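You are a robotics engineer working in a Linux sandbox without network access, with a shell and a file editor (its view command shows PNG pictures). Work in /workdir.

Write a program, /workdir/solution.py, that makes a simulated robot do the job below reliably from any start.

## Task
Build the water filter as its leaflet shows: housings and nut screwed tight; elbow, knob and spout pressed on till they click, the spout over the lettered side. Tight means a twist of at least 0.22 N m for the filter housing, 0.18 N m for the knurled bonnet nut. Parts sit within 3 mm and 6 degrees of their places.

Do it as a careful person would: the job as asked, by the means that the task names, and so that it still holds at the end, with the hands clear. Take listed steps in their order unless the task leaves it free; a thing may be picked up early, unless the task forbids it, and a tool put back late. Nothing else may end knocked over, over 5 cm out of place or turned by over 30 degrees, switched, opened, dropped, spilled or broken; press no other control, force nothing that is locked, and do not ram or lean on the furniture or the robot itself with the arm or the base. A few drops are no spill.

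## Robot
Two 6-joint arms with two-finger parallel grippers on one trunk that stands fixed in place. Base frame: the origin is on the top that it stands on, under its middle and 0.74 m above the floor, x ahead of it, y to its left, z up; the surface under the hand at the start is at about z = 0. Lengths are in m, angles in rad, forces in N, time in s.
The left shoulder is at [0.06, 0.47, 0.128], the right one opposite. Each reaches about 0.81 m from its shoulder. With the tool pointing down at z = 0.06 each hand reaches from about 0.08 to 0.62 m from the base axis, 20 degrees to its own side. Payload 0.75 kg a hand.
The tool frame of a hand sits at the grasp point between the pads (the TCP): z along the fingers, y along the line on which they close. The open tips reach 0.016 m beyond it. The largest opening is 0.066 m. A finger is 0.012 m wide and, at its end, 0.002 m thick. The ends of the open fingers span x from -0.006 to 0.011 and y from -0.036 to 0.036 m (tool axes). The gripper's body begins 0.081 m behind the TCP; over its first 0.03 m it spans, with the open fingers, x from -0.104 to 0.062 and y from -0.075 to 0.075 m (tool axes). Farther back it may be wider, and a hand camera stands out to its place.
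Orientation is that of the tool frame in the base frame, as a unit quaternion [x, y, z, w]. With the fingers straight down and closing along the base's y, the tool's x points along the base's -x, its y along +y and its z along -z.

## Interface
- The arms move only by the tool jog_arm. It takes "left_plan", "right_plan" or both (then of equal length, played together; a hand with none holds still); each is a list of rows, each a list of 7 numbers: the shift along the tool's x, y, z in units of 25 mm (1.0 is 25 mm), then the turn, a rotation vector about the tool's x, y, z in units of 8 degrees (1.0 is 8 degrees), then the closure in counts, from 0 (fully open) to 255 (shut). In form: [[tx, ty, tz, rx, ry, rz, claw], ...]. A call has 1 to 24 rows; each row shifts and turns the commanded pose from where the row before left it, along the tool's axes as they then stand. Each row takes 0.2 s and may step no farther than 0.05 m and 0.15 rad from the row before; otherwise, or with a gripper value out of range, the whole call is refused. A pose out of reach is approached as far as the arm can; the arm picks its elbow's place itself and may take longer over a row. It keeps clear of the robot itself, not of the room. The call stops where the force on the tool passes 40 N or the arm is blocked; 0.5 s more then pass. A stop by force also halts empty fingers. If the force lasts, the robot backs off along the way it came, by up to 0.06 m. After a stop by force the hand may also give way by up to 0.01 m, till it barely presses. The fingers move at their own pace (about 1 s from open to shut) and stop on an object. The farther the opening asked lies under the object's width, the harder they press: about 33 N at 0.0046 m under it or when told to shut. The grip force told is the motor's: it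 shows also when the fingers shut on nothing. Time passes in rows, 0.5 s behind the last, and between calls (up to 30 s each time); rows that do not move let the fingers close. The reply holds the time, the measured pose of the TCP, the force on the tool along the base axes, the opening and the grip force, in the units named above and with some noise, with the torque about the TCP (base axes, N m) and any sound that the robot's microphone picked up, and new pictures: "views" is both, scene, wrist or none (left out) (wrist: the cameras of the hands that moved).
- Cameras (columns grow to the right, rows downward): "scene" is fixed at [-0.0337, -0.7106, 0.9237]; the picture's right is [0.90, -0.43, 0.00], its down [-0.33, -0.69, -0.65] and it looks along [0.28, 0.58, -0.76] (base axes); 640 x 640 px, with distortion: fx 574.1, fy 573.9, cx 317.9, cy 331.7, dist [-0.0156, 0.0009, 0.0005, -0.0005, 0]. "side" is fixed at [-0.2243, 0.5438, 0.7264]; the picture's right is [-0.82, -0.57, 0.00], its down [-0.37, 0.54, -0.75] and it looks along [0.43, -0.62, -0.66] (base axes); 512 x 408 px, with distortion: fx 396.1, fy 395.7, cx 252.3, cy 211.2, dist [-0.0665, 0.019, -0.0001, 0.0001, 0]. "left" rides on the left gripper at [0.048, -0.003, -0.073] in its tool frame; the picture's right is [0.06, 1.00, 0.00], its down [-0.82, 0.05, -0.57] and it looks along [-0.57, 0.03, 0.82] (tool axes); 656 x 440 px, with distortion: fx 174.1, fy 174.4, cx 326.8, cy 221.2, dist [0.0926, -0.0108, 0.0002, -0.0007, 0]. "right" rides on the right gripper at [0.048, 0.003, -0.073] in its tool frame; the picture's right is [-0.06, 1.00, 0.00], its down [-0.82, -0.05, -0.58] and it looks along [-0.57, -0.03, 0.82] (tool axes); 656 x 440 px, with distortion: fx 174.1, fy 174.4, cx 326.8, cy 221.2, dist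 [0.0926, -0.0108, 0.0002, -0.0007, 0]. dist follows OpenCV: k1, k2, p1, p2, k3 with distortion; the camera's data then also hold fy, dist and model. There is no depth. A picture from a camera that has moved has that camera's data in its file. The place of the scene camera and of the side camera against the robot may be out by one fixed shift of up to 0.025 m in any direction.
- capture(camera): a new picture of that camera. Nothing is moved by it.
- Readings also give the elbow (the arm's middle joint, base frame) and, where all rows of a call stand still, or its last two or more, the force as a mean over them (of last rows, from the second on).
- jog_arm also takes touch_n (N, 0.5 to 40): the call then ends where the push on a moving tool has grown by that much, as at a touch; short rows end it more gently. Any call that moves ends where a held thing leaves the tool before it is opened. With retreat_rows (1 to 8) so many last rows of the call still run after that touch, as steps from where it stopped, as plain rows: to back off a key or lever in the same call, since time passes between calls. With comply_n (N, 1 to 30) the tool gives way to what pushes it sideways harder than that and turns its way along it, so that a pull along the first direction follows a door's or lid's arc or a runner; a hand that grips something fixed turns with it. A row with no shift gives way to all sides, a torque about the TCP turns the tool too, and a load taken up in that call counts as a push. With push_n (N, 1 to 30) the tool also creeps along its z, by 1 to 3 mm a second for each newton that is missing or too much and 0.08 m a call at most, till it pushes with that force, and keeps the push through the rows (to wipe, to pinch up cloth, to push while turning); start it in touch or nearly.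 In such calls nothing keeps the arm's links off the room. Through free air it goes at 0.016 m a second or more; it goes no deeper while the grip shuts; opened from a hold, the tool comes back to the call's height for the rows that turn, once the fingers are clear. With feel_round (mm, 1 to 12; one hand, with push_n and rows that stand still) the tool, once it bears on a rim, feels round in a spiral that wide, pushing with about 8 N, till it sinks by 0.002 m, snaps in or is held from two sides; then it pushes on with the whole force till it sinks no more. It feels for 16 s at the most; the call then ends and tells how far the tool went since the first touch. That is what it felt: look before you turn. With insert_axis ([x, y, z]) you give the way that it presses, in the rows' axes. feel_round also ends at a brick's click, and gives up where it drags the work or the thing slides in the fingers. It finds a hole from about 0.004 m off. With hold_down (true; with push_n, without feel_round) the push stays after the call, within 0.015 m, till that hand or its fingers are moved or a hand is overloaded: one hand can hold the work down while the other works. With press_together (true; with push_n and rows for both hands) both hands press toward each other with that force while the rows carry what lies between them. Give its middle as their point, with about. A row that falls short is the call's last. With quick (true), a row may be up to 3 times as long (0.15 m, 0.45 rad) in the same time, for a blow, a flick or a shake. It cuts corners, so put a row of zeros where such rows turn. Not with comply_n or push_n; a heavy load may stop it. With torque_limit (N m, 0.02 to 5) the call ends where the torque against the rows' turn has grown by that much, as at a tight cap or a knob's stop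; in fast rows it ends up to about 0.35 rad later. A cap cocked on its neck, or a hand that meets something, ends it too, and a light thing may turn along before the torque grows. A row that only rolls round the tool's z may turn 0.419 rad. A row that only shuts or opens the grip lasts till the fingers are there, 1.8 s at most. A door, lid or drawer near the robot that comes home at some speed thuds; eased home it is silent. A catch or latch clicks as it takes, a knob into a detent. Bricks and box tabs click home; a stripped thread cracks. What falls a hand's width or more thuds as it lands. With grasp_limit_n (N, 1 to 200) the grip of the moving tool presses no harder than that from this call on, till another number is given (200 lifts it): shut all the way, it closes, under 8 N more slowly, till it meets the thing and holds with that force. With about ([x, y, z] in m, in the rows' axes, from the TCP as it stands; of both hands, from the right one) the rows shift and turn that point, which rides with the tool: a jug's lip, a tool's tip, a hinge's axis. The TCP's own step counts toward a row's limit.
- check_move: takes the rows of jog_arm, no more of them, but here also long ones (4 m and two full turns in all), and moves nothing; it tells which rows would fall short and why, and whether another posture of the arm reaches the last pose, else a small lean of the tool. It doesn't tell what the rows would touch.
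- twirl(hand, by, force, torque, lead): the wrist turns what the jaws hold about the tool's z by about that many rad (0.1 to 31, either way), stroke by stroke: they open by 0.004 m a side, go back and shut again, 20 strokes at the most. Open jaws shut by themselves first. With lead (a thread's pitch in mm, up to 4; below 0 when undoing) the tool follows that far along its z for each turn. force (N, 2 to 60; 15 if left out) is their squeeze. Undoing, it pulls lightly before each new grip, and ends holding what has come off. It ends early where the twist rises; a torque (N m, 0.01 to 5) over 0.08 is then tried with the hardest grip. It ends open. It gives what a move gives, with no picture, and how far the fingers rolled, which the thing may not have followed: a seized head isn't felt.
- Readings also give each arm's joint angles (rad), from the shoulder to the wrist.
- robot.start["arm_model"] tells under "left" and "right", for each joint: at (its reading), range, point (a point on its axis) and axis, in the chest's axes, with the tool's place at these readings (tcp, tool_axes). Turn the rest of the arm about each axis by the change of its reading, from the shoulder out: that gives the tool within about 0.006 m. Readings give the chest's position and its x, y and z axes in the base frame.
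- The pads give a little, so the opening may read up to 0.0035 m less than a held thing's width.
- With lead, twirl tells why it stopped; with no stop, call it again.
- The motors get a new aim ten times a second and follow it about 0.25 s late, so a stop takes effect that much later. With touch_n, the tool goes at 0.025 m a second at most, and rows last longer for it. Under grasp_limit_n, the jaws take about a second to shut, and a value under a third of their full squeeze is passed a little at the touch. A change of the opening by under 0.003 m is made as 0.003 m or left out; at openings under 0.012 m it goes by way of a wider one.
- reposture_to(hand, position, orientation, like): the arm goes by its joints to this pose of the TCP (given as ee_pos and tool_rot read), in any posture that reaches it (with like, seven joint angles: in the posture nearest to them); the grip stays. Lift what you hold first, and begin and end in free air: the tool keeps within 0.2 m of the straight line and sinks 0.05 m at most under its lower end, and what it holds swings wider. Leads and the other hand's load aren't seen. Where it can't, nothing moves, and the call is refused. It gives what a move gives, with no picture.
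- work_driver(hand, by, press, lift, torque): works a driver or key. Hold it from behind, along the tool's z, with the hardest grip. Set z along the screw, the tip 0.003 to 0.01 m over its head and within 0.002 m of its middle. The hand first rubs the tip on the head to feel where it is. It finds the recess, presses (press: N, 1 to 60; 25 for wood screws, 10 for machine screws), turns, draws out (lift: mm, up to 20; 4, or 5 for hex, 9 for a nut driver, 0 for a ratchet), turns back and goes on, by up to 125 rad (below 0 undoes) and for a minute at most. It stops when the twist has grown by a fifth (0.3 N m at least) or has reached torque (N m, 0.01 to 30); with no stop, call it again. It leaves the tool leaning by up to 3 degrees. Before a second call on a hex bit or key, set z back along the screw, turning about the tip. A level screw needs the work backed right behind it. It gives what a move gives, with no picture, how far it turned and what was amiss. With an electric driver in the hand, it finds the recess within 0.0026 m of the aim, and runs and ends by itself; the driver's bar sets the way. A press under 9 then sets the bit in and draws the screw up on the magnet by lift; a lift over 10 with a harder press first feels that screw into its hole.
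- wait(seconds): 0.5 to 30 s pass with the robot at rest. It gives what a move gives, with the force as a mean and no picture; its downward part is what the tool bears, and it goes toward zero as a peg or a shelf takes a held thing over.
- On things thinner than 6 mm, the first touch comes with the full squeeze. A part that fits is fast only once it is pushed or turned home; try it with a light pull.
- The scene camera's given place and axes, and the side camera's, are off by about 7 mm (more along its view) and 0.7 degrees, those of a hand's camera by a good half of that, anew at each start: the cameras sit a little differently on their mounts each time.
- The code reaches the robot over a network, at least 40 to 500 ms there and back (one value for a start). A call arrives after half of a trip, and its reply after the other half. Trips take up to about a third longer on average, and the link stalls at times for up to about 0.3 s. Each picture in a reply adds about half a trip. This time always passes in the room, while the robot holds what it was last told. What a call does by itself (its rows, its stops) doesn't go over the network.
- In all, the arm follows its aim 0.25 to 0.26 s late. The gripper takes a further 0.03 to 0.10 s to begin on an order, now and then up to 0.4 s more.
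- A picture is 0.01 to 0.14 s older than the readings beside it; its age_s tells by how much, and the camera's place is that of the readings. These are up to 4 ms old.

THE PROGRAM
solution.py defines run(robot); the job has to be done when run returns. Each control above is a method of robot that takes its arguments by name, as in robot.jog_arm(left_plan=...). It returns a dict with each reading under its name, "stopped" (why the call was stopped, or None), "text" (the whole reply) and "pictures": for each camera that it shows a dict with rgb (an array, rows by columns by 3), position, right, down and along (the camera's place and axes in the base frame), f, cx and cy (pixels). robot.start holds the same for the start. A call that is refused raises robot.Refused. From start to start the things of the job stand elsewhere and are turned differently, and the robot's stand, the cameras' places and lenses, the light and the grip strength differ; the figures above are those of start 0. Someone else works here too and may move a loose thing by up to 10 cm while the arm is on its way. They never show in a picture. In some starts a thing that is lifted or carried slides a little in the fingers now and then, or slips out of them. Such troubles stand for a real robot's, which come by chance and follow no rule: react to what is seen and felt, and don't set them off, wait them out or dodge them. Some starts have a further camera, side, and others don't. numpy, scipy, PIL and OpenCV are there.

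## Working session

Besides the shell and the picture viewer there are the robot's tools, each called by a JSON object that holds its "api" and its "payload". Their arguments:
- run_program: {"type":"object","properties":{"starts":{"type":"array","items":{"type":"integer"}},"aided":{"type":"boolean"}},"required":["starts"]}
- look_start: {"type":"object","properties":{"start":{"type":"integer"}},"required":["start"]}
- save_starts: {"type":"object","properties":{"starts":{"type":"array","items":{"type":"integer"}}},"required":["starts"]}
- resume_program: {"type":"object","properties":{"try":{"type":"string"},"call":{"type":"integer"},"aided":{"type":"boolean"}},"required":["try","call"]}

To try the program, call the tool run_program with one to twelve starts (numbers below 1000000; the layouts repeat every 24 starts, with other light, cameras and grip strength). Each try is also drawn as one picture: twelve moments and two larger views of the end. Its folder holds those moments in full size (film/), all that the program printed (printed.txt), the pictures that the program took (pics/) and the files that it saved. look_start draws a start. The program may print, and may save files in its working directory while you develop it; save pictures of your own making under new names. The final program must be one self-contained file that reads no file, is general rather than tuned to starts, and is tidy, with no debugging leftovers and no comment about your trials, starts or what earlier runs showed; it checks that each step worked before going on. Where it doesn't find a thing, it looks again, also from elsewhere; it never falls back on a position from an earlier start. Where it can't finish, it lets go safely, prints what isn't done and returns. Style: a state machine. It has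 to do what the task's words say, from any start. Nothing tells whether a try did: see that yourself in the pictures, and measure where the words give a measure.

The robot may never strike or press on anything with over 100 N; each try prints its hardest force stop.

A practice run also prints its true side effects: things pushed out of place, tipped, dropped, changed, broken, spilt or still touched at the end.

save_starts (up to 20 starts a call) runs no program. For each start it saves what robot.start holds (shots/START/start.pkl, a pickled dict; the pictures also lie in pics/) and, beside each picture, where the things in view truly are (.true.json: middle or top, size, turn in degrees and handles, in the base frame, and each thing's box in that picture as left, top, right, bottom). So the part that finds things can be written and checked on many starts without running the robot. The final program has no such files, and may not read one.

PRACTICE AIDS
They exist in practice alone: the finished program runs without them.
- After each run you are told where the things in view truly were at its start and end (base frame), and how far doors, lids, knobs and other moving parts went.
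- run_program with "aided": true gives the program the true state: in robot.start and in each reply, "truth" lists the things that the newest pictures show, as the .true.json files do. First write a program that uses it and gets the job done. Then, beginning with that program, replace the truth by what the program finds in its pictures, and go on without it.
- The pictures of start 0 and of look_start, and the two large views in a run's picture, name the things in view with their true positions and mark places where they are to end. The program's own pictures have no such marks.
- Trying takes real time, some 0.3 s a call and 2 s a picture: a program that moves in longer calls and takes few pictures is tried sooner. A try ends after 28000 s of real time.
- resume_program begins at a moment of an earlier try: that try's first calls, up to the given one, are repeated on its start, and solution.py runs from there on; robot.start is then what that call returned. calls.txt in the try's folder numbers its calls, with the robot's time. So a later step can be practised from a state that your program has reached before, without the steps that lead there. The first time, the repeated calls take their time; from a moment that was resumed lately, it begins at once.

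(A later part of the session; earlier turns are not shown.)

```bash
cd /workdir && cat src/c_vision.py src/d_arm.py
```

```text
# ------------------------------------------------------------------ vision

EDGE_NOISE = 0.5                                           # pixels
VIEW_NOISE = np.array([0.3 * MM] * 3 + [0.0015] * 3)       # what calibration leaves in a camera's pose


def ramp(value, low, high):
    return np.clip((value - low) / (high - low), 0, 1)


def colour_map(rgb, colour):
    """How much each pixel has the named colour, from 0 to 1."""
    red, green, blue = cv2.split(cv2.GaussianBlur(rgb.astype(np.float32), (0, 0), 0.8))

    def over(a, b):
        return (a - b) / (a + b + 20)

    warmth = over(red, blue)
    return {
        "blue": lambda: ramp(-warmth, 0.12, 0.28),
        "glass": lambda: ramp(-warmth, -0.05, 0.08),
        "red": lambda: ramp(over(red, green), 0.2, 0.35),
        "green": lambda: ramp(over(green, np.maximum(red, blue)), 0.02, 0.14),
        "brass": lambda: ramp(over(green, blue), 0.2, 0.4),
        "brown": lambda: ramp(over(red, green), 0.08, 0.16),
        "pale": lambda: ramp(warmth, 0.2, 0.08) * ramp(green, 50, 90),
        "grey": lambda: ramp(abs(warmth + 0.04), 0.2, 0.1) * ramp(green, 200, 150),
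        "black": lambda: ramp(green, 90, 50),
    }[colour]()


class View:
    """One picture of a hand camera, with the readings that place it."""

    def __init__(self, picture, arm):
        self.arm, self.joints, self.gap, self.rgb = arm, arm.joints, arm.gap, picture["rgb"]
        left, _, right = np.linalg.svd(np.c_[picture["right"], picture["down"], picture["along"]])
        self.mount = inverse(arm.forward(arm.joints)) @ pose(picture["position"], left @ right)
        self.focus = np.array([picture["f"], picture.get("fy", picture["f"])])
        self.centre = np.array([picture["cx"], picture["cy"]])
        self.distortion = picture.get("dist", [0] * 5)
        lab = cv2.cvtColor(self.rgb.astype(np.float32) / 255, cv2.COLOR_RGB2Lab)
        self.lab = cv2.GaussianBlur(lab * np.float32([1, 1.5, 1.5]), (0, 0), 0.6)
        self.free = self.beside_fingers()
        self.maps = {}

    def tool(self):
        return self.arm.tool(self.joints)

    def camera_in_tool(self):
        error = self.arm.errors[6:12]
        return pose(self.mount[:3, 3] + error[:3], turn(error[3:]) @ self.mount[:3, :3])

    def camera(self):
        return self.tool() @ self.camera_in_tool()

    def pixels(self, points):
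        """Where points given in the camera's axes lie in the picture."""
        depth = np.maximum(points[..., 2], 1e-4)
        a, b = points[..., 0] / depth, points[..., 1] / depth
        k1, k2, p1, p2, k3 = self.distortion
        square = np.minimum(a * a + b * b, 5)
        gain = 1 + square * (k1 + square * (k2 + square * k3)) + np.clip(2 * (p1 * b + p2 * a), -0.1, 0.1)
        return np.stack([a * gain + p2 * square, b * gain + p1 * square], -1) * self.focus + self.centre

    def beside_fingers(self):
        covered = np.zeros(self.rgb.shape[:2], np.uint8)
        for side in (-1, 1):
            corners = carry(inverse(self.camera_in_tool()), finger_corners(self.gap, side))
            for piece in (corners[:8], corners[4:]):
                pixels = np.clip(self.pixels(piece), -2000, 2000).round().astype(np.int32)
                cv2.fillConvexPoly(covered, cv2.convexHull(pixels), 1)
        return 1 - cv2.dilate(covered, np.ones((7, 7))).astype(np.float32)

    def edge_map(self, blur):
        """The direction of the edges as (cos, sin) of twice its angle, shorter where they are faint."""
        if blur not in self.maps:
            smooth = cv2.GaussianBlur(self.lab, (0, 0), 0.6)
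            gx, gy = cv2.Sobel(smooth, -1, 1, 0) / 8, cv2.Sobel(smooth, -1, 0, 1) / 8
            xx, xy, yy = (gx * gx).sum(2), (gx * gy).sum(2), (gy * gy).sum(2)
            weight = self.free / (xx + yy + 6)
            self.maps[blur] = cv2.GaussianBlur(np.dstack([(xx - yy) * weight, 2 * xy * weight, self.free]),
                                               (0, 0), blur)
        return self.maps[blur]

    def colour_map(self, colour):
        if colour not in self.maps:
            self.maps[colour] = colour_map(self.rgb, colour) * self.free
        return self.maps[colour]

    def nearest_edges(self, pixels, normals, reach):
        """How far along each normal the likeliest edge lies, and how strong it is."""
        steps = np.arange(-reach - 1, reach + 1.01, 0.5)
        lines = pixels[:, None] + steps[:, None] * normals[:, None]
        across = (normals[:, ::-1] * [1, -1])[:, None]
        profile = sum(sample(self.lab, lines + s * across, cv2.INTER_CUBIC) for s in (-1, 0, 1)) / 3
        slope = norm(profile[:, 2:] - profile[:, :-2])
        before, here, after, steps = slope[:, :-2], slope[:, 1:-1], slope[:, 2:], steps[2:-2]
        strength = here * ((here >= before) & (here > after) & (here > 0.8))
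        offsets = steps + np.clip((before - after) / np.minimum(before - 2 * here + after, -1e-6), -1, 1) / 4
        best = (strength / (strength + 4) * np.exp(-2 * (steps / reach) ** 2)).argmax(1)
        rows = np.arange(len(best))
        return offsets[rows, best], strength[rows, best]


def sample(image, pixels, method=cv2.INTER_LINEAR):
    return cv2.remap(image, pixels.astype(np.float32), None, method)


def unhidden(points, place, eye, others):
    points = carry(place, points)
    points = points + unit(eye - points) * 1.5 * MM
    seen = np.ones(len(points), bool)
    for other in others:
        seen &= ~other.hides(points, eye)
    return seen


def trace(view, shape, place, others):
    """The outline as the view should show it: points, their pixels, normals and weights."""
    camera = view.camera()
    points, tangents = shape.outline(carry(inverse(place), camera[:3, 3]))
    seen = unhidden(points, place, camera[:3, 3], others)
    points, tangents, into = points[seen], tangents[seen], inverse(camera) @ place
    pixels = view.pixels(carry(into, points))
    along = (view.pixels(carry(into, points + tangents / 100)) - pixels) * 100
    return points, pixels, unit(along)[:, ::-1] * [-1, 1], np.minimum(norm(along) / 3, 1)


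def match(view, shape, place, shifts, others=(), blur=1.0):
    """For each shift of the place: sums of edge match, its weight, colour match and its weight."""
    camera = view.camera()
    into, moves = inverse(camera) @ place, (shifts @ camera[:3, :3])[:, None].astype(np.float32)
    sums = np.zeros((4, len(shifts)))
    points, _, normals, weights = trace(view, shape, place, others)
    if len(points):
        found = sample(view.edge_map(blur), view.pixels(carry(into, points).astype(np.float32) + moves))
        nx, ny = normals.T
        sums[0] = found[..., 0] @ (weights * (nx * nx - ny * ny)) + found[..., 1] @ (weights * 2 * nx * ny)
        sums[1] = found[..., 2] @ weights
    points, colours = shape.patches(carry(inverse(place), camera[:3, 3]))
    seen = unhidden(points, place, camera[:3, 3], others)
    for colour in set(colours[seen]):
        pixels = view.pixels(carry(into, points[seen & (colours == colour)]).astype(np.float32) + moves)
        sums[2] += sample(view.colour_map(colour), pixels).sum(1)
        sums[3] += sample(view.free, pixels).sum(1)
    return sums


def likeness(views, shape, place, shifts=np.zeros((1, 3)), others=(), blur=1.0):
    """How well the pictures show the shape at each shift of the place, from 0 to 1."""
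    edges, length, colour, area = sum(match(view, shape, place, shifts, others, blur) for view in views)
    if not any(solid.colour for solid in shape.solids):
        return edges / (length + 5)
    return edges / (length + 5) * (0.2 + 0.8 * colour / (area + 1))


def evidence(view, shape, place, frame, others, reach):
    """What a view tells of a twist of the shape in the frame: information matrix and vector."""
    points, pixels, normals, weights = trace(view, shape, place, others)
    if not len(points):
        return np.zeros((6, 6)), np.zeros(6)
    offsets, strength = view.nearest_edges(pixels, normals, reach)
    weights = weights * sample(view.free, pixels[None])[0] * strength / (strength + 3)
    weights = weights / (1 + (offsets / (0.3 * reach)) ** 2) / EDGE_NOISE ** 2
    into, points = inverse(view.camera()) @ frame, carry(inverse(frame) @ place, points)
    slopes = np.array([((view.pixels(carry(into @ from_twist(step), points)) - pixels) * normals).sum(1)
                       for step in np.eye(6) * 1e-5]) / 1e-5
    information, pull = (slopes * weights) @ slopes.T, slopes @ (weights * offsets)
    eye = inverse(into)[:3, 3]
    lever = np.eye(6)
    lever[:3, 3:] = np.cross(eye, np.eye(3)).T
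    noise = (lever * VIEW_NOISE ** 2) @ lever.T
    depth = (points.mean(0) - eye) * 0.2 / max(norm(pixels - pixels.mean(0)).mean(), 1)    # blur alters sizes
    noise[:3, :3] += np.outer(depth, depth)
    damping = np.linalg.inv(np.eye(6) + information @ noise)
    return damping @ information, damping @ pull


def fit(views, shape, place, slack, others=(), frame=None, start=None, reaches=(4, 3, 2, 2, 2)):
    """Moves the shape onto the pictures' edges; gives its place and the information on it.

    slack is how far it is expected to lie from the given place, in MM and degrees
    along the axes of the frame. The search begins at start, if that is given.
    """
    frame = pose(place[:3, 3]) if frame is None else frame
    local, prior = inverse(frame) @ place, np.diag((np.array(slack) * np.repeat([MM, DEG], 3)) ** -2.0)
    place = place if start is None else start
    for reach in reaches:
        moved = place @ inverse(local)
        parts = [evidence(view, shape, place, moved, others, reach) for view in views]
        information = sum(part[0] for part in parts)
        pull = sum(part[1] for part in parts) - prior @ to_twist(inverse(frame) @ moved)
        place = moved @ from_twist(np.linalg.solve(information + prior, pull)) @ local
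    return place, information


def grid(span, step, first=X, second=Y):
    steps = np.arange(-round(span / step), round(span / step) + 1) * step
    return (steps[:, None, None] * first + steps[:, None] * second).reshape(-1, 3)


def slide(views, shape, places, shifts, others=(), blur=1.0):
    """The best shift of each of the places, as (likeness, place), best first."""
    found = []
    for place in places:
        scores = likeness(views, shape, place, shifts, others, blur)
        found.append((scores.max(), pose(shifts[scores.argmax()]) @ place))
    return sorted(found, key=lambda item: -item[0])
# -------------------------------------------------------------------- arms

UPPER_ARM, FOREARM, HAND = np.array([0.05955, 0, 0.3]), 0.3, 0.19973
STRETCH = 0.597                                            # the farthest the wrist is sent from the shoulder
LOWEST = np.array([-3.0, -1.75, 0.25, -1.5, -1.8, -2.97])
HIGHEST = np.array([3.0, 1.2, 3.03, 1.5, 2.17, 2.97])
FRICTION_LAG = np.array([4, 10.5, 7, 3, 3, 4]) * 0.001     # rad that a moving joint trails its aim
STIFFNESS = np.array([120, 265, 260, 100, 100, 20])        # N m per rad
ERROR_SPREAD = np.array([25, 20, 20, 45, 40, 60, 3, 3, 7, 7, 7, 7, 3, 3, 2, 4, 4, 4]) * 0.001
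OPENING = 0.066
FINGERTIP = 0.016


class Trouble(Exception):
    """A step did not go as planned."""


class Dropped(Trouble):
    """The part is no longer in the fingers."""


class Arm:
    """One arm: its kinematics, the errors of its readings and its moves."""

    def __init__(self, robot, name):
        self.robot, self.name = robot, name
        self.side = 1 if name == "left" else -1
        self.shoulder = np.array([0.06, 0.47 * self.side, 0.128])
        self.errors = np.zeros(18)    # joint offsets, twist of the camera's mount, twist of the stand
        self.read(robot.start)
        self.aim = self.forward(self.joints)
        if norm(to_twist(inverse(self.aim) @ pose(axes=pointing(0)))[3:]) < 3 * DEG:
            self.aim[:3, :3] = pointing(0)
        self.sag = np.zeros(6)
        self.claw = 0.0
        self.heard = ""

    def read(self, reply):
        axes = Rotation.from_quat(reply[self.name + "_tool_rot"]).as_matrix()
        self.joints = self.backward(pose(reply[self.name + "_ee_pos"], axes))
        self.gap = reply[self.name + "_finger_gap"]
        self.squeeze = reply[self.name + "_finger_force"]
        self.force = np.array(reply[self.name + "_wrist_force"])
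        self.torque = np.array(reply[self.name + "_wrist_torque"])

    def links(self, joints):
        """Elbow, wrist and tool pose for these joint angles, as the readings have them."""
        axes = turn(Z * joints[0]) @ turn(Y * joints[1])
        elbow = self.shoulder + axes @ UPPER_ARM
        axes = axes @ turn(Y * joints[2])
        wrist = elbow + axes[:, 2] * FOREARM
        axes = axes @ turn(Z * joints[3]) @ turn(Y * joints[4]) @ turn(Z * joints[5])
        return elbow, wrist, pose(wrist + axes[:, 2] * HAND, axes)

    def forward(self, joints):
        return self.links(joints)[2]

    def backward(self, tool):
        """The joint angles of a tool pose, as the readings have it."""
        wrist = tool[:3, 3] - tool[:3, 2] * HAND - self.shoulder
        upper, crook = norm(UPPER_ARM), np.arctan2(UPPER_ARM[0], UPPER_ARM[2])
        bend = np.arccos(np.clip((wrist @ wrist - upper ** 2 - FOREARM ** 2) / (2 * upper * FOREARM), -1, 1))
        waist = np.arctan2(wrist[1], wrist[0])
        lift = (np.arctan2(norm(wrist[:2]), wrist[2]) - crook
                - np.arctan2(FOREARM * np.sin(bend), upper + FOREARM * np.cos(bend)))
        rest = (turn(Z * waist) @ turn(Y * (lift + bend + crook))).T @ tool[:3, :3]
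        sign = 1 if rest[0, 2] >= 0 else -1
        return np.array([waist, lift, bend + crook, np.arctan2(sign * rest[1, 2], sign * rest[0, 2]),
                         sign * np.arccos(np.clip(rest[2, 2], -1, 1)),
                         np.arctan2(sign * rest[2, 1], -sign * rest[2, 0])])

    def tool(self, joints=None):
        """Where the tool truly is at these readings."""
        joints = self.joints if joints is None else joints
        return from_twist(self.errors[12:]) @ self.forward(joints + self.errors[:6])

    def overreach(self, tool):
        return norm(tool[:3, 3] - tool[:3, 2] * HAND - self.shoulder) - STRETCH

    def joints_for(self, tool):
        joints = self.backward(inverse(from_twist(self.errors[12:])) @ tool) - self.errors[:6]
        joints[5] = wrap(joints[5])
        return joints

    def reaches(self, tool):
        joints = self.joints_for(tool)
        return self.overreach(tool) <= 0 and (joints >= LOWEST).all() and (joints <= HIGHEST).all()

    def nearest(self, tool):
        """Joint angles for the pose; where it is out of reach, for one nearer the shoulder."""
        inward = unit((self.shoulder - tool[:3, 3]) * [1, 1, 0])
        for _ in range(30):
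            if self.overreach(tool) <= 0:
                break
            tool = pose(inward * (self.overreach(tool) + 0.2 * MM)) @ tool
        return np.clip(self.joints_for(tool), LOWEST, HIGHEST)

    def line(self, start, end, step):
        """Joint angles along the straight way between two tool poses."""
        twist = to_twist(inverse(start) @ end)
        count = int(max(norm(twist[:3]) / step, norm(twist[3:]) / 0.1)) + 1
        return [self.nearest(start @ from_twist(twist * (k + 1) / count)) for k in range(count)]

    def between(self, start, end):
        """Joint angles from one posture to another, a row's length apart."""
        count = 1
        while True:
            way = list(np.linspace(start, end, count + 1))
            tools = [self.forward(joints) for joints in way]
            steps = np.array([to_twist(inverse(a) @ b) for a, b in zip(tools, tools[1:])])
            excess = max(norm(steps[:, :3]).max() / 0.03, norm(steps[:, 3:]).max() / 0.115)
            if excess <= 1:
                return way[1:]
            count = max(count + 1, int(count * excess))

    def send(self, aims, rest=0, look=False, **options):
        """Plays tool poses as rows. Gives the view if it looks, else why it stopped."""
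        aims = list(aims) + [aims[-1] if aims else self.aim] * rest
        while aims:
            batch, aims = aims[:24], aims[24:]
            rows = [(to_twist(inverse(a) @ b) / np.repeat([0.025, 8 * DEG], 3)).tolist() + [self.claw]
                    for a, b in zip([self.aim] + batch, batch)]
            if look and not aims:
                options["views"] = "wrist"
            reply = self.robot.jog_arm(**{self.name + "_plan": rows}, **options)
            self.aim = batch[-1]
            self.absorb(reply)
            if reply["stopped"]:
                if "left the tool" in reply["stopped"]:
                    raise Dropped("it left the fingers")
                raise Trouble(reply["stopped"])
        return View(reply["pictures"][self.name], self) if look else None

    def absorb(self, reply):
        self.read(reply)
        self.heard += reply["text"]
        if reply["stopped"] or "out of reach" in reply["text"]:
            self.aim = self.forward(self.joints)

    def follow(self, way, **options):
        """Goes through joint angles, aiming ahead by what friction and sag hold back."""
        aims, at, lead = [], self.joints, self.backward(self.aim) - self.joints - self.sag
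        for joints in way:
            moving = abs(joints - at) > 0.0008
            lead = np.where(moving, np.sign(joints - at) * FRICTION_LAG, np.clip(lead, -FRICTION_LAG, FRICTION_LAG))
            at = np.where(moving, joints, at)
            aims.append(at + lead + self.sag)
        aims = self.between(self.backward(self.aim), aims[0]) + aims[1:]
        last_step = abs(way[-1] - ([self.joints] + list(way))[-3:][0])
        view = self.send([self.forward(joints) for joints in aims], **options)
        lag = aims[-1] - self.joints
        self.sag = np.where(last_step > 0.006, self.sag + 0.7 * (lag - lead - self.sag),
                            np.clip(self.sag, lag - FRICTION_LAG, lag + FRICTION_LAG)).clip(-0.025, 0.025)
        return view

    def move(self, tool, step=8 * MM, **options):
        return self.follow(self.line(self.tool(), tool, step), **options)

    def nudge(self, shift, rows=1, **options):
        """Shifts the aim a little; the waist, which sticks, is led past its friction."""
        change = self.backward(pose(shift) @ self.forward(self.joints)) - self.joints
        before = self.backward(self.aim)
        aim = before + change
        if abs(change[0]) > 0.0007:
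            extra = self.joints[0] + change[0] + self.sag[0] + np.sign(change[0]) * 0.003 - aim[0]
            if extra * change[0] > 0:
                aim[[0, 5]] += extra
        view = self.send([self.forward(q) for q in np.linspace(before, aim, rows + 1)[1:]], **options)
        lag = aim[0] - self.joints[0]
        self.sag[0] = np.clip(self.sag[0], lag - FRICTION_LAG[0], lag + FRICTION_LAG[0])
        return view

    def push(self, force, **options):
        """Adds so many newtons of downward push by winding up each joint's spring."""
        height = self.forward(self.joints)[2, 3]
        levers = np.array([self.forward(self.joints + step)[2, 3] - height for step in np.eye(6) * 1e-4]) / 1e-4
        return self.send([self.forward(self.backward(self.aim) - levers * force / STIFFNESS)], **options)

    def set_opening(self, gap):
        """The opening that the fingers take during the next move."""
        self.claw = float(np.clip(255 * (1 - gap / OPENING), 0, 255))

    def look(self):
        return self.send([], rest=1, look=True)
```

```bash
cd /workdir && cat src/e_calibration.py src/f_room.py src/h_job.py
```

```text
# ------------------------------------------------------------- calibration


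class Sighting:
    """Where one view has the base or its own fingers, in the camera's axes, and how surely."""

    def __init__(self, view, shape, place, slack):
        place, information = fit([view], shape, place, slack, frame=place, reaches=(9, 7, 5, 4, 3, 2, 2))
        values, vectors = np.linalg.eigh((information + information.T) / 2)
        self.view, self.shape, self.sureness = view, shape, (vectors * np.sqrt(abs(values))).T
        self.seen = inverse(view.camera()) @ place
        in_sight = match(view, shape, place, np.zeros((1, 3)))[1, 0]
        self.score = likeness([view], shape, place)[0] * min(in_sight / (100 if shape is SHAPES["base"] else 1), 1)

    def misfit(self, base):
        place = self.view.tool() if self.shape is OPEN_FINGERS else base
        return self.sureness @ to_twist(inverse(self.view.camera() @ self.seen) @ place)


def best_sighting(view, shape, guesses, shifts, slack):
    """The likeliest sighting near the guessed places, as a list that is empty if none convinces."""
    tries = [Sighting(view, shape, place, slack) for _, place in slide([view], shape, guesses, shifts, blur=2.0)[:3]]
    best = max(tries, key=lambda sighting: sighting.score)
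    return [best] if best.score > 0.33 else []


def sight_base(view, base, doubt):
    """Looks for the base near its expected place; a doubt of 2 suits an arm not yet calibrated."""
    steps = range(-doubt, doubt + 1)
    guesses = [raised(base, up * 0.011) @ spun(about * 4 * DEG) for up in steps for about in steps]
    return best_sighting(view, SHAPES["base"], guesses, grid(0.005 + 0.02 * doubt, 5 * MM), (30, 30, 20, 4, 4, 8))


def sight_fingers(views):
    """The open fingers stand out in the median of a camera's pictures."""
    view = copy.copy(views[0])
    view.lab, view.free, view.maps = np.median([v.lab for v in views], axis=0), np.ones_like(view.free), {}
    tool = view.tool()
    return best_sighting(view, OPEN_FINGERS, [tool @ pose(Z * z * MM) for z in range(-15, 16, 5)],
                         grid(10 * MM, MM, tool[:3, 0], tool[:3, 1]), (5, 5, 8, 1, 1, 1))


def adjust(arms, sightings, base):
    """Sets the arms' errors so that all sightings agree; gives the place of the base."""

    def placed(values):
        for arm, errors in zip(arms, values[3:].reshape(len(arms), -1)):
            arm.errors = errors * ERROR_SPREAD
        return pose([values[0], values[1], 0]) @ spun(values[2])

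    def misfits(values):
        place = placed(values)
        each = [sighting.misfit(place) for sighting in sightings]
        return np.concatenate([values[:3] - start[:3], values[3:]] + [e / (1 + e @ e / 16) ** 0.35 for e in each])

    start = np.concatenate([base[:2, 3], [heading(base)]] + [arm.errors / ERROR_SPREAD for arm in arms])
    return placed(least_squares(misfits, start, x_scale="jac", max_nfev=20, ftol=1e-4).x)


def calibrate(arms, views, base):
    """Finds the errors of both arms from their views, in rounds that search ever closer."""
    fingers = [s for arm in arms for s in sight_fingers([view for view in views if view.arm is arm])]
    base, best = adjust(arms, fingers, base), {}
    for doubt in (2, 1, 0):
        for view in views:
            view.free, view.maps = view.beside_fingers(), {}
            if view not in best or doubt == 0:
                best.update({view: sighting for sighting in sight_base(view, base, doubt)})
        if doubt == 2:
            best = {s.view: s for arm in arms
                    for s in sorted((s for s in best.values() if s.view.arm is arm), key=lambda s: -s.score)[:4]}
        base = adjust(arms, fingers + list(best.values()), base)
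        note("chi", np.round([norm(s.misfit(base)) for s in fingers + list(best.values())], 1))  #D
        best = {view: sighting for view, sighting in best.items() if norm(sighting.misfit(base)) < 7}
    if any(sum(view.arm is arm for view in best) < 3 for arm in arms):
        raise Trouble("the base is not seen clearly enough")
    return adjust(arms, fingers + list(best.values()), base)
# ------------------------------------------------------------------- room

HAND_BOXES = ((-25, 25, 75, -105, -81), (-104, -50, 22, -140, -92), (-50, 30, 28, -190, -105),
              (25, 62, 17, -110, -66))    # rail, far camera, motor, near camera: x, half y and z in MM
ROOMY = 0.025


def hand_points(gap):
    """Points all over the hand, in the tool's axes."""
    points = []
    for side in (-1, 1):
        corners = finger_corners(gap, side)
        for level in np.vstack([np.linspace(corners[:4], corners[4:8], 8), corners[None, 8:]]):
            points += [level, (level + level[[1, 3, 0, 2]]) / 2]
    for x0, x1, y, z0, z1 in HAND_BOXES:
        lines = [np.linspace(a, b, int((b - a) / 18) + 2) for a, b in ((x0, x1), (-y, y), (z0, z1))]
        points.append(np.stack(np.meshgrid(*lines), -1).reshape(-1, 3) * MM)
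    return np.vstack(points)


def arm_points(arm, joints, on_tool):
    """The points that ride on the tool, then eight along the middle of the forearm."""
    elbow, wrist, _ = arm.links(joints)
    return np.vstack([carry(arm.tool(joints), on_tool), np.linspace(elbow, wrist, 8)])


class Room:
    """What is known to stand on the table, and ways for the arms that keep clear of it."""

    def __init__(self, arms, things):
        self.arms, self.things = arms, things
        self.floor = 0.14    # till the table is surveyed, things this tall may stand anywhere

    def around(self, *left_out):
        return [thing for thing in self.things if thing.place is not None and thing not in left_out]

    def clearance(self, arm, way, gap, left_out=(), load=None, alone=False):
        """For each posture of the way, how far hand, load and forearm stay from everything."""
        on_tool = hand_points(gap)
        spare = 8 * MM * ramp(on_tool[:, 2], -0.03, FINGERTIP)    # fingertips are meant to come close
        if load is not None:
            on_tool, spare = np.vstack([on_tool, load]), np.r_[spare, np.zeros(len(load))]
        points = np.vstack([arm_points(arm, joints, on_tool) for joints in way])
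        free = np.minimum(points[:, 2] - self.floor, 0.1)
        for thing in self.around(*left_out):
            near = norm(points - thing.middle()) < thing.shape.radius + 0.07
            if near.any():
                free[near] = np.minimum(free[near], thing.shape.distance(carry(inverse(thing.place), points[near])))
        for other in self.arms:
            if other is not arm and not alone:
                free = np.minimum(free, norm(points - carry(other.tool(), Z * -0.1)) - 0.14)
        return (free.reshape(len(way), -1) + np.r_[spare, [-0.04] * 8]).min(1)

    def routes(self, arm, goal):
        """Ways to a posture by their corners: the straight one, higher ones, then roundabout ones."""
        start, end = arm.tool(), arm.tool(goal)
        yield [goal]
        for aside in (0, 0.25, -0.25):
            for extra in (0, 0.03, 0.06, 0.1, 0.15):
                level = max(start[2, 3], end[2, 3]) + extra
                up = arm.line(start, raised(start, level - start[2, 3]), 0.03)
                down = arm.line(end, raised(end, level - end[2, 3]), 0.03)[::-1]
                over = [up[-1] * (1 - u) + down[0] * u + [aside, 0, 0, 0, 0, 0] for u in (0.25, 0.75)]
                yield up + over + down + [goal]

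    def travel(self, arm, goal, left_out=(), load=None, **options):
        """Takes the arm to a posture by the first way that is clear."""
        gap = arm.gap if load is not None else max(arm.gap, OPENING * (1 - arm.claw / 255))
        ends = self.clearance(arm, [arm.joints, goal], gap, left_out, load) - 2 * MM
        best_margin, best = -np.inf, None
        for corners in self.routes(arm, goal):
            way = [q for a, b in zip([arm.joints] + corners, corners) if norm(b - a) > 1e-3 for q in arm.between(a, b)]
            way = way or [goal]
            gone = np.cumsum(norm(np.diff([arm.joints] + way, axis=0))) * 0.04
            wanted = np.minimum(ROOMY, np.minimum(ends[0] + gone, ends[1] + gone[-1] - gone))
            free = self.clearance(arm, way, gap, left_out, load)
            margin = (free - wanted).min() + min(free.min() - min(ends.min(), 8 * MM), 0) * 10
            if margin > best_margin + MM:
                best_margin, best = margin, way
            if margin >= -3 * MM:
                break
        note("travel", len(best), "margin", round(best_margin / MM), "ends", np.round(ends / MM))  #D
        if best_margin < -0.09:
            raise Trouble("there is no clear way")
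        return arm.follow(best, **options)
# --------------------------------------------------------------- the leaflet


@dataclass
class Step:
    """How one part goes in. Heights are those of its foot over the table, in MM."""

    kind: str
    station: float     # its place along the base
    clear: float       # from here down it has to go straight
    entry: float       # here it meets its seat's mouth
    seat: float
    tips: float        # the fingertips' height over its foot
    width: float       # between the fingers
    squeeze: float     # N
    way: str           # drop, set, click or screw
    leans: tuple = (0, -10, 10, -20, 20, -30)
    keyed: tuple = ()  # the hand's turns on a part that has to point one way
    wall: float = 0    # a ring is taken by its wall, this far from its middle
    torque: float = 0

    def grip(self, spin, lean):
        """The tool's pose in the part's axes."""
        axes = pointing(0, lean)
        pads = [0, self.wall * MM, (self.tips + 3 * np.cos(lean) + 6 * abs(np.sin(lean))) * MM]
        return spun(spin) @ pose(pads - axes @ [MM, 0, FINGERTIP - 3 * MM], axes)


STEPS = [
    Step("check valve", INLET, 54, 54, 30, 5.5, 11, 12, "drop"),
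    Step("elbow", INLET, 54, 54, 43, 17, 17, 30, "click", keyed=(0, 180)),
    *[Step("gasket", x, 56, 44, 30, 1, 4, 10, "drop", wall=26.7) for x in (SEDIMENT, CARBON)],
    Step("sediment cartridge", SEDIMENT, 56, 56, 44, 72, 33, 20, "set"),
    Step("carbon cartridge", CARBON, 56, 56, 44, 72, 33, 20, "set"),
    *[Step("stopper", x, 129, 129, 120, 13.5, 13, 20, "set") for x in (SEDIMENT, CARBON)],
    *[Step("housing", x, 142, 44, 35, 118, 36.5, 30, "screw", torque=0.22) for x in (CARBON, SEDIMENT)],
    Step("valve core", TAP, 52, 52, 30, 29, 6, 25, "set"),
    Step("bonnet nut", TAP, 76, 52, 42, 2.5, 32.5, 25, "screw", torque=0.18),
    Step("knob", TAP, 76, 76, 64, 12, 30, 30, "click"),
    Step("collar", OUTLET, 46, 46, 30, 4, 34, 15, "set"),
    Step("spout", OUTLET, 46, 46, 32, 40, 8, 33, "click", keyed=(-90,)),
]
LOOKOUTS = (    # x, y toward the arm's own side, the hand's turn and its lean
    (0.19, 0.06, 0, 0), (0.30, 0.17, 0, -18), (0.27, 0.22, 0, 12), (0.14, 0.25, 0, 10), (0.24, 0.34, 90, 10),
    (0.18, 0.15, 90, -25), (0.20, 0.22, 170, 0), (0.28, 0.04, 180, -25), (0.19, 0.05, 135, 15))

# ----------------------------------------------------------------- the job


class Job:
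    """The state machine: each state is a method that gives the next one."""

    def __init__(self, robot):
        self.arms = [Arm(robot, "left"), Arm(robot, "right")]
        self.base, self.rack = Thing("base"), Thing("rack")
        self.loose = [Thing(step.kind) for step in STEPS]
        self.room = Room(self.arms, [Thing("robot", pose()), Thing("leaflet", pose()), self.base, self.rack] + self.loose)
        self.todo = list(STEPS)
        self.fitted = {}    # the parts that are in, with their places in the base's axes
        self.views = []
        self.step = self.part = self.arm = None
        self.grip = None    # the tool's pose in the part's axes, as planned
        self.held = None    # the part's pose in the tool's axes, as measured
        self.spin = 0.0     # how the part is turned in its place

    def run(self, state=None):
        state = state or self.calibrate
        while state:
            checkpoint(self, state)  #D
            state = state()

    # ---- helpers

    def travel(self, arm, tool, **options):
        if self.held is None or arm is not self.arm:
            return self.room.travel(arm, arm.nearest(tool), **options)
        return self.room.travel(arm, arm.nearest(tool), [self.part], carry(self.held, self.part.shape.hull[::2]), **options)

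    def park(self, arm):
        spot = pose([0.27, 0.42 * arm.side, 0.22], pointing(-90 * DEG * arm.side))
        if norm((arm.tool() - spot)[:3, 3]) > 0.04:
            self.travel(arm, spot)

    def use(self, arm):
        self.arm = arm
        self.park(self.arms[arm is self.arms[0]])

    def target(self, height, spin=None):
        """The place of the part over its station."""
        return self.base.place @ pose([self.step.station * MM, 0, height * MM]) @ spun(self.spin if spin is None else spin)

    def effort(self, arm, tool, rise, gap):
        """How awkward it is for the arm to come straight down to the tool pose."""
        way = [raised(tool, height) for height in (0, rise / 2, rise)]
        if not all(arm.reaches(each) for each in way):
            return np.inf
        joints = [arm.joints_for(each) for each in way]
        free = self.room.clearance(arm, joints, gap, [self.part], alone=True) / MM
        return (np.mean(np.maximum(20 - free, 0)) / 4 + max(7 - free.min(), 0) * 3
                + 4 * ramp(arm.overreach(way[0]), -0.06, 0) + 0.1 * abs(joints[0][5]) + 0.5 * abs(joints[0][3]))

    def creep(self, point, goal, tolerance):
        """Lowers a point of the tool onto the goal by small steps, each of which mends the aim."""
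        for _ in range(12):
            error = goal - carry(self.arm.tool(), point)
            note("  creep", np.round(error / MM, 1))  #D
            if error[2] > -MM and norm(error[:2]) < tolerance or error[2] > 1.2 * MM:
                break
            self.arm.nudge([0.8 * error[0], 0.8 * error[1], np.clip(error[2], -4 * MM, -0.4 * MM)])

    def place_base(self, place):
        self.base.place = place
        for part, seat in self.fitted.items():
            part.place = place @ seat

    def track_base(self, view):
        others = self.room.around(self.base)
        _, start = slide([view], self.base.shape, [self.base.place @ spun(a * DEG) for a in (-2, 0, 2)],
                         grid(8 * MM, 2 * MM), others, 2.0)[0]
        place, _ = fit([view], self.base.shape, self.base.place, (4, 4, 1, 0.15, 0.15, 2), others, start=start,
                       reaches=(6, 4, 3, 2, 2))
        note("base moved", np.round(to_twist(inverse(self.base.place) @ place) / MM, 1), likeness([view], self.base.shape, place, others=others))  #D
        self.place_base(place)

    def foot(self):
        """Where the held part's foot is, in MM from the table under its station."""
        self.part.place = self.arm.tool() @ self.held
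        return carry(inverse(self.target(0, 0)), self.part.place[:3, 3]) / MM

    def sink(self, bottom, force):
        """Lowers the held part till its foot is that low, it clicks or the push has grown to the force."""
        arm, stalled = self.arm, False
        arm.heard = ""
        for _ in range(20):
            above = self.foot()[2] - bottom
            note("  foot", np.round(self.foot(), 1), arm.force, arm.torque)  #D
            if above < 0.3 or "click" in arm.heard or stalled and arm.force[2] > force:
                break
            stride = min(above + 0.3, 4)
            if stalled:
                arm.push(4)
            else:
                arm.nudge(-Z * stride * MM, rows=2)
            stalled = self.foot()[2] - bottom > above - stride / 3

    # ---- states

    def calibrate(self):
        for arm in self.arms:
            self.use(arm)
            for x, y, yaw, lean in LOOKOUTS:
                self.travel(arm, pose([x, y * arm.side - 0.02, 0.2], pointing(-yaw * DEG * arm.side, lean * DEG)))
                self.views.append(arm.look())
        base = truth_place(self, "base")  #D
        self.place_base(calibrate(self.arms, self.views, base))
        note("errors", *[np.round(arm.errors / MM, 1) for arm in self.arms], to_twist(self.base.place))  #D
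        return self.survey

    def survey(self):
        truth_survey(self)  #D
        self.room.floor = 0.0
        return self.choose

    def choose(self):
        if not self.todo:
            return self.finish
        self.step = self.todo[0]
        self.part = next(part for part in self.loose if part.kind == self.step.kind)
        return self.plan

    def plan(self):
        """Picks the arm and the grip that suit both the part's place and its seat."""
        step, plans = self.step, []
        spins = np.array(step.keyed or range(0, 360, 15)) * DEG
        for arm in self.arms:
            for lean in np.array(step.leans) * DEG:
                grips = [step.grip(spin, lean) for spin in spins]
                take = np.array([self.effort(arm, self.part.place @ grip, 0.035, (step.width + 18) * MM) for grip in grips])
                if not np.isfinite(take).any():
                    continue
                bottom = max(step.seat, step.entry - step.tips + 1) if step.way == "drop" else step.seat
                ends = [self.target(bottom, 0) @ grip for grip in grips]
                give = np.array([self.effort(arm, end, (step.clear + 14 - bottom) * MM, (step.width + 6) * MM)
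                                 - abs(end[:3, 1] @ self.base.place[:3, 0]) for end in ends])
                first, last = ((take + give).argmin(),) * 2 if step.keyed else (take.argmin(), give.argmin())
                plans.append((take[first] + give[last] + abs(lean) / (12 * DEG), arm, grips[first], spins[last] - spins[first]))
        cost, arm, self.grip, self.spin = min(plans, key=lambda plan: plan[0], default=[np.inf] * 4)
        if cost > 40:
            raise Trouble("no grip suits both its place and its seat")
        note("PLAN", step.kind, arm.name, round(cost, 1), "lean", round(np.arcsin(self.grip[2, 0]) / DEG), "yaws", round(heading(-self.part.place @ self.grip) / DEG), round(heading(-self.target(0) @ self.grip) / DEG))  #D
        self.use(arm)
        return self.approach

    def approach(self):
        arm, part, step = self.arm, self.part, self.step
        arm.set_opening((step.width + 26) * MM)
        rise = max(part.shape.hull[:, 2].max() - step.tips * MM + 0.02, 0.035)
        views = [self.travel(arm, raised(part.place @ self.grip, rise), rest=1, look=True)]
        others = self.room.around(part)
        _, start = slide(views, part.shape, [part.place], grid(10 * MM, MM), others)[0]
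        slack = (5, 5, 0.7, 0.1, 0.1, 0.1) if not step.keyed else (5, 5, 0.7, 2, 2, 5)
        old = part.place  #D
        part.place, _ = fit(views, part.shape, part.place, slack, others, start=start)
        note("part moved", np.round(to_twist(inverse(old) @ part.place) / MM, 1), likeness(views, part.shape, part.place, others=others)); snap(self, views[-1], "hover")  #D
        arm.set_opening((step.width + 16) * MM)
        arm.move(raised(part.place @ self.grip, rise - 0.01))
        arm.move(raised(part.place @ self.grip, 8 * MM))
        self.creep(Z * FINGERTIP, carry(part.place @ self.grip, Z * FINGERTIP), MM)
        views.append(arm.look())
        old = part.place  #D
        part.place, _ = fit(views[-1:], part.shape, part.place, slack, others)
        note("part moved", np.round(to_twist(inverse(old) @ part.place) / MM, 1), likeness(views[-1:], part.shape, part.place, others=others)); snap(self, views[-1], "at")  #D
        return self.grasp

    def grasp(self):
        arm, part, step = self.arm, self.part, self.step
        arm.set_opening(0)
        view = arm.send([], rest=2, look=True, grasp_limit_n=step.squeeze)
        if abs(arm.gap / MM - step.width) > 3:
            raise Trouble("the fingers did not close on it")
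        held = inverse(arm.tool()) @ part.place
        pinch = carry(held @ self.grip, Z * FINGERTIP)
        self.held = pose(-Y * pinch[1]) @ held
        note("pinch", np.round(pinch / MM, 1), "gap", arm.gap)  #D
        self.measure_hold(view, (1, 0.3, 0.3, 0.5, 0.5, 3)); snap(self, view, "shut")  #D
        arm.move(raised(arm.tool(), 0.03))
        return self.bring

    def measure_hold(self, view, slack):
        tool = view.tool()
        place, _ = fit([view], self.part.shape, tool @ self.held, slack, frame=tool @ pose(Z * 0.012), reaches=(3, 2, 2))
        note("hold moved", np.round(to_twist(inverse(tool) @ place @ inverse(self.held)) / MM, 1), likeness([view], self.part.shape, tool @ self.held), likeness([view], self.part.shape, place))  #D
        self.held, self.part.place = inverse(tool) @ place, place

    def bring(self):
        arm, step = self.arm, self.step
        view = self.travel(arm, self.target(step.clear + 22) @ inverse(self.held), rest=1, look=True)
        self.measure_hold(view, (0.3, 0.3, 0.3, 0.3, 0.5, 0.5))
        self.track_base(view); snap(self, view, "over")  #D
        arm.move(self.target(step.clear + 11) @ inverse(self.held), 4 * MM)
        if step.clear > step.entry:
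            arm.move(self.target(step.entry + 11) @ inverse(self.held))
        view = arm.look()
        self.measure_hold(view, (0.3, 0.3, 0.3, 0.3, 0.5, 0.5))
        self.track_base(view); snap(self, view, "near")  #D
        return self.insert

    def insert(self):
        arm, step = self.arm, self.step
        self.creep(self.held[:3, 3], self.target(step.entry + 2)[:3, 3], 0.5 * MM)
        if step.way == "drop":
            self.sink(step.entry - step.tips + 1, 8)
        elif step.way == "click":
            self.sink(step.seat - 6, 31)
        else:
            self.sink(step.seat - 6, 11)
        note("  end", np.round(self.foot(), 1), arm.force, arm.torque); snap(self, arm.look(), "in")  #D
        return self.release

    def release(self):
        arm, step = self.arm, self.step
        arm.set_opening(arm.gap + 8 * MM)
        arm.send([], rest=2)
        self.held = None
        arm.move(raised(arm.tool(), max(self.part.shape.hull[:, 2].max() - step.tips * MM + 0.02, 0.035)))
        arm.set_opening(OPENING)
        self.fitted[self.part] = inverse(self.base.place) @ self.target(step.seat)
        view = arm.look()
        self.track_base(view); snap(self, view, "after")  #D
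        self.loose.remove(self.part)
        self.todo.pop(0)
        return self.choose

    def finish(self):
        for arm in self.arms:
            self.park(arm)


def run(robot):
    Job(robot).run()
```

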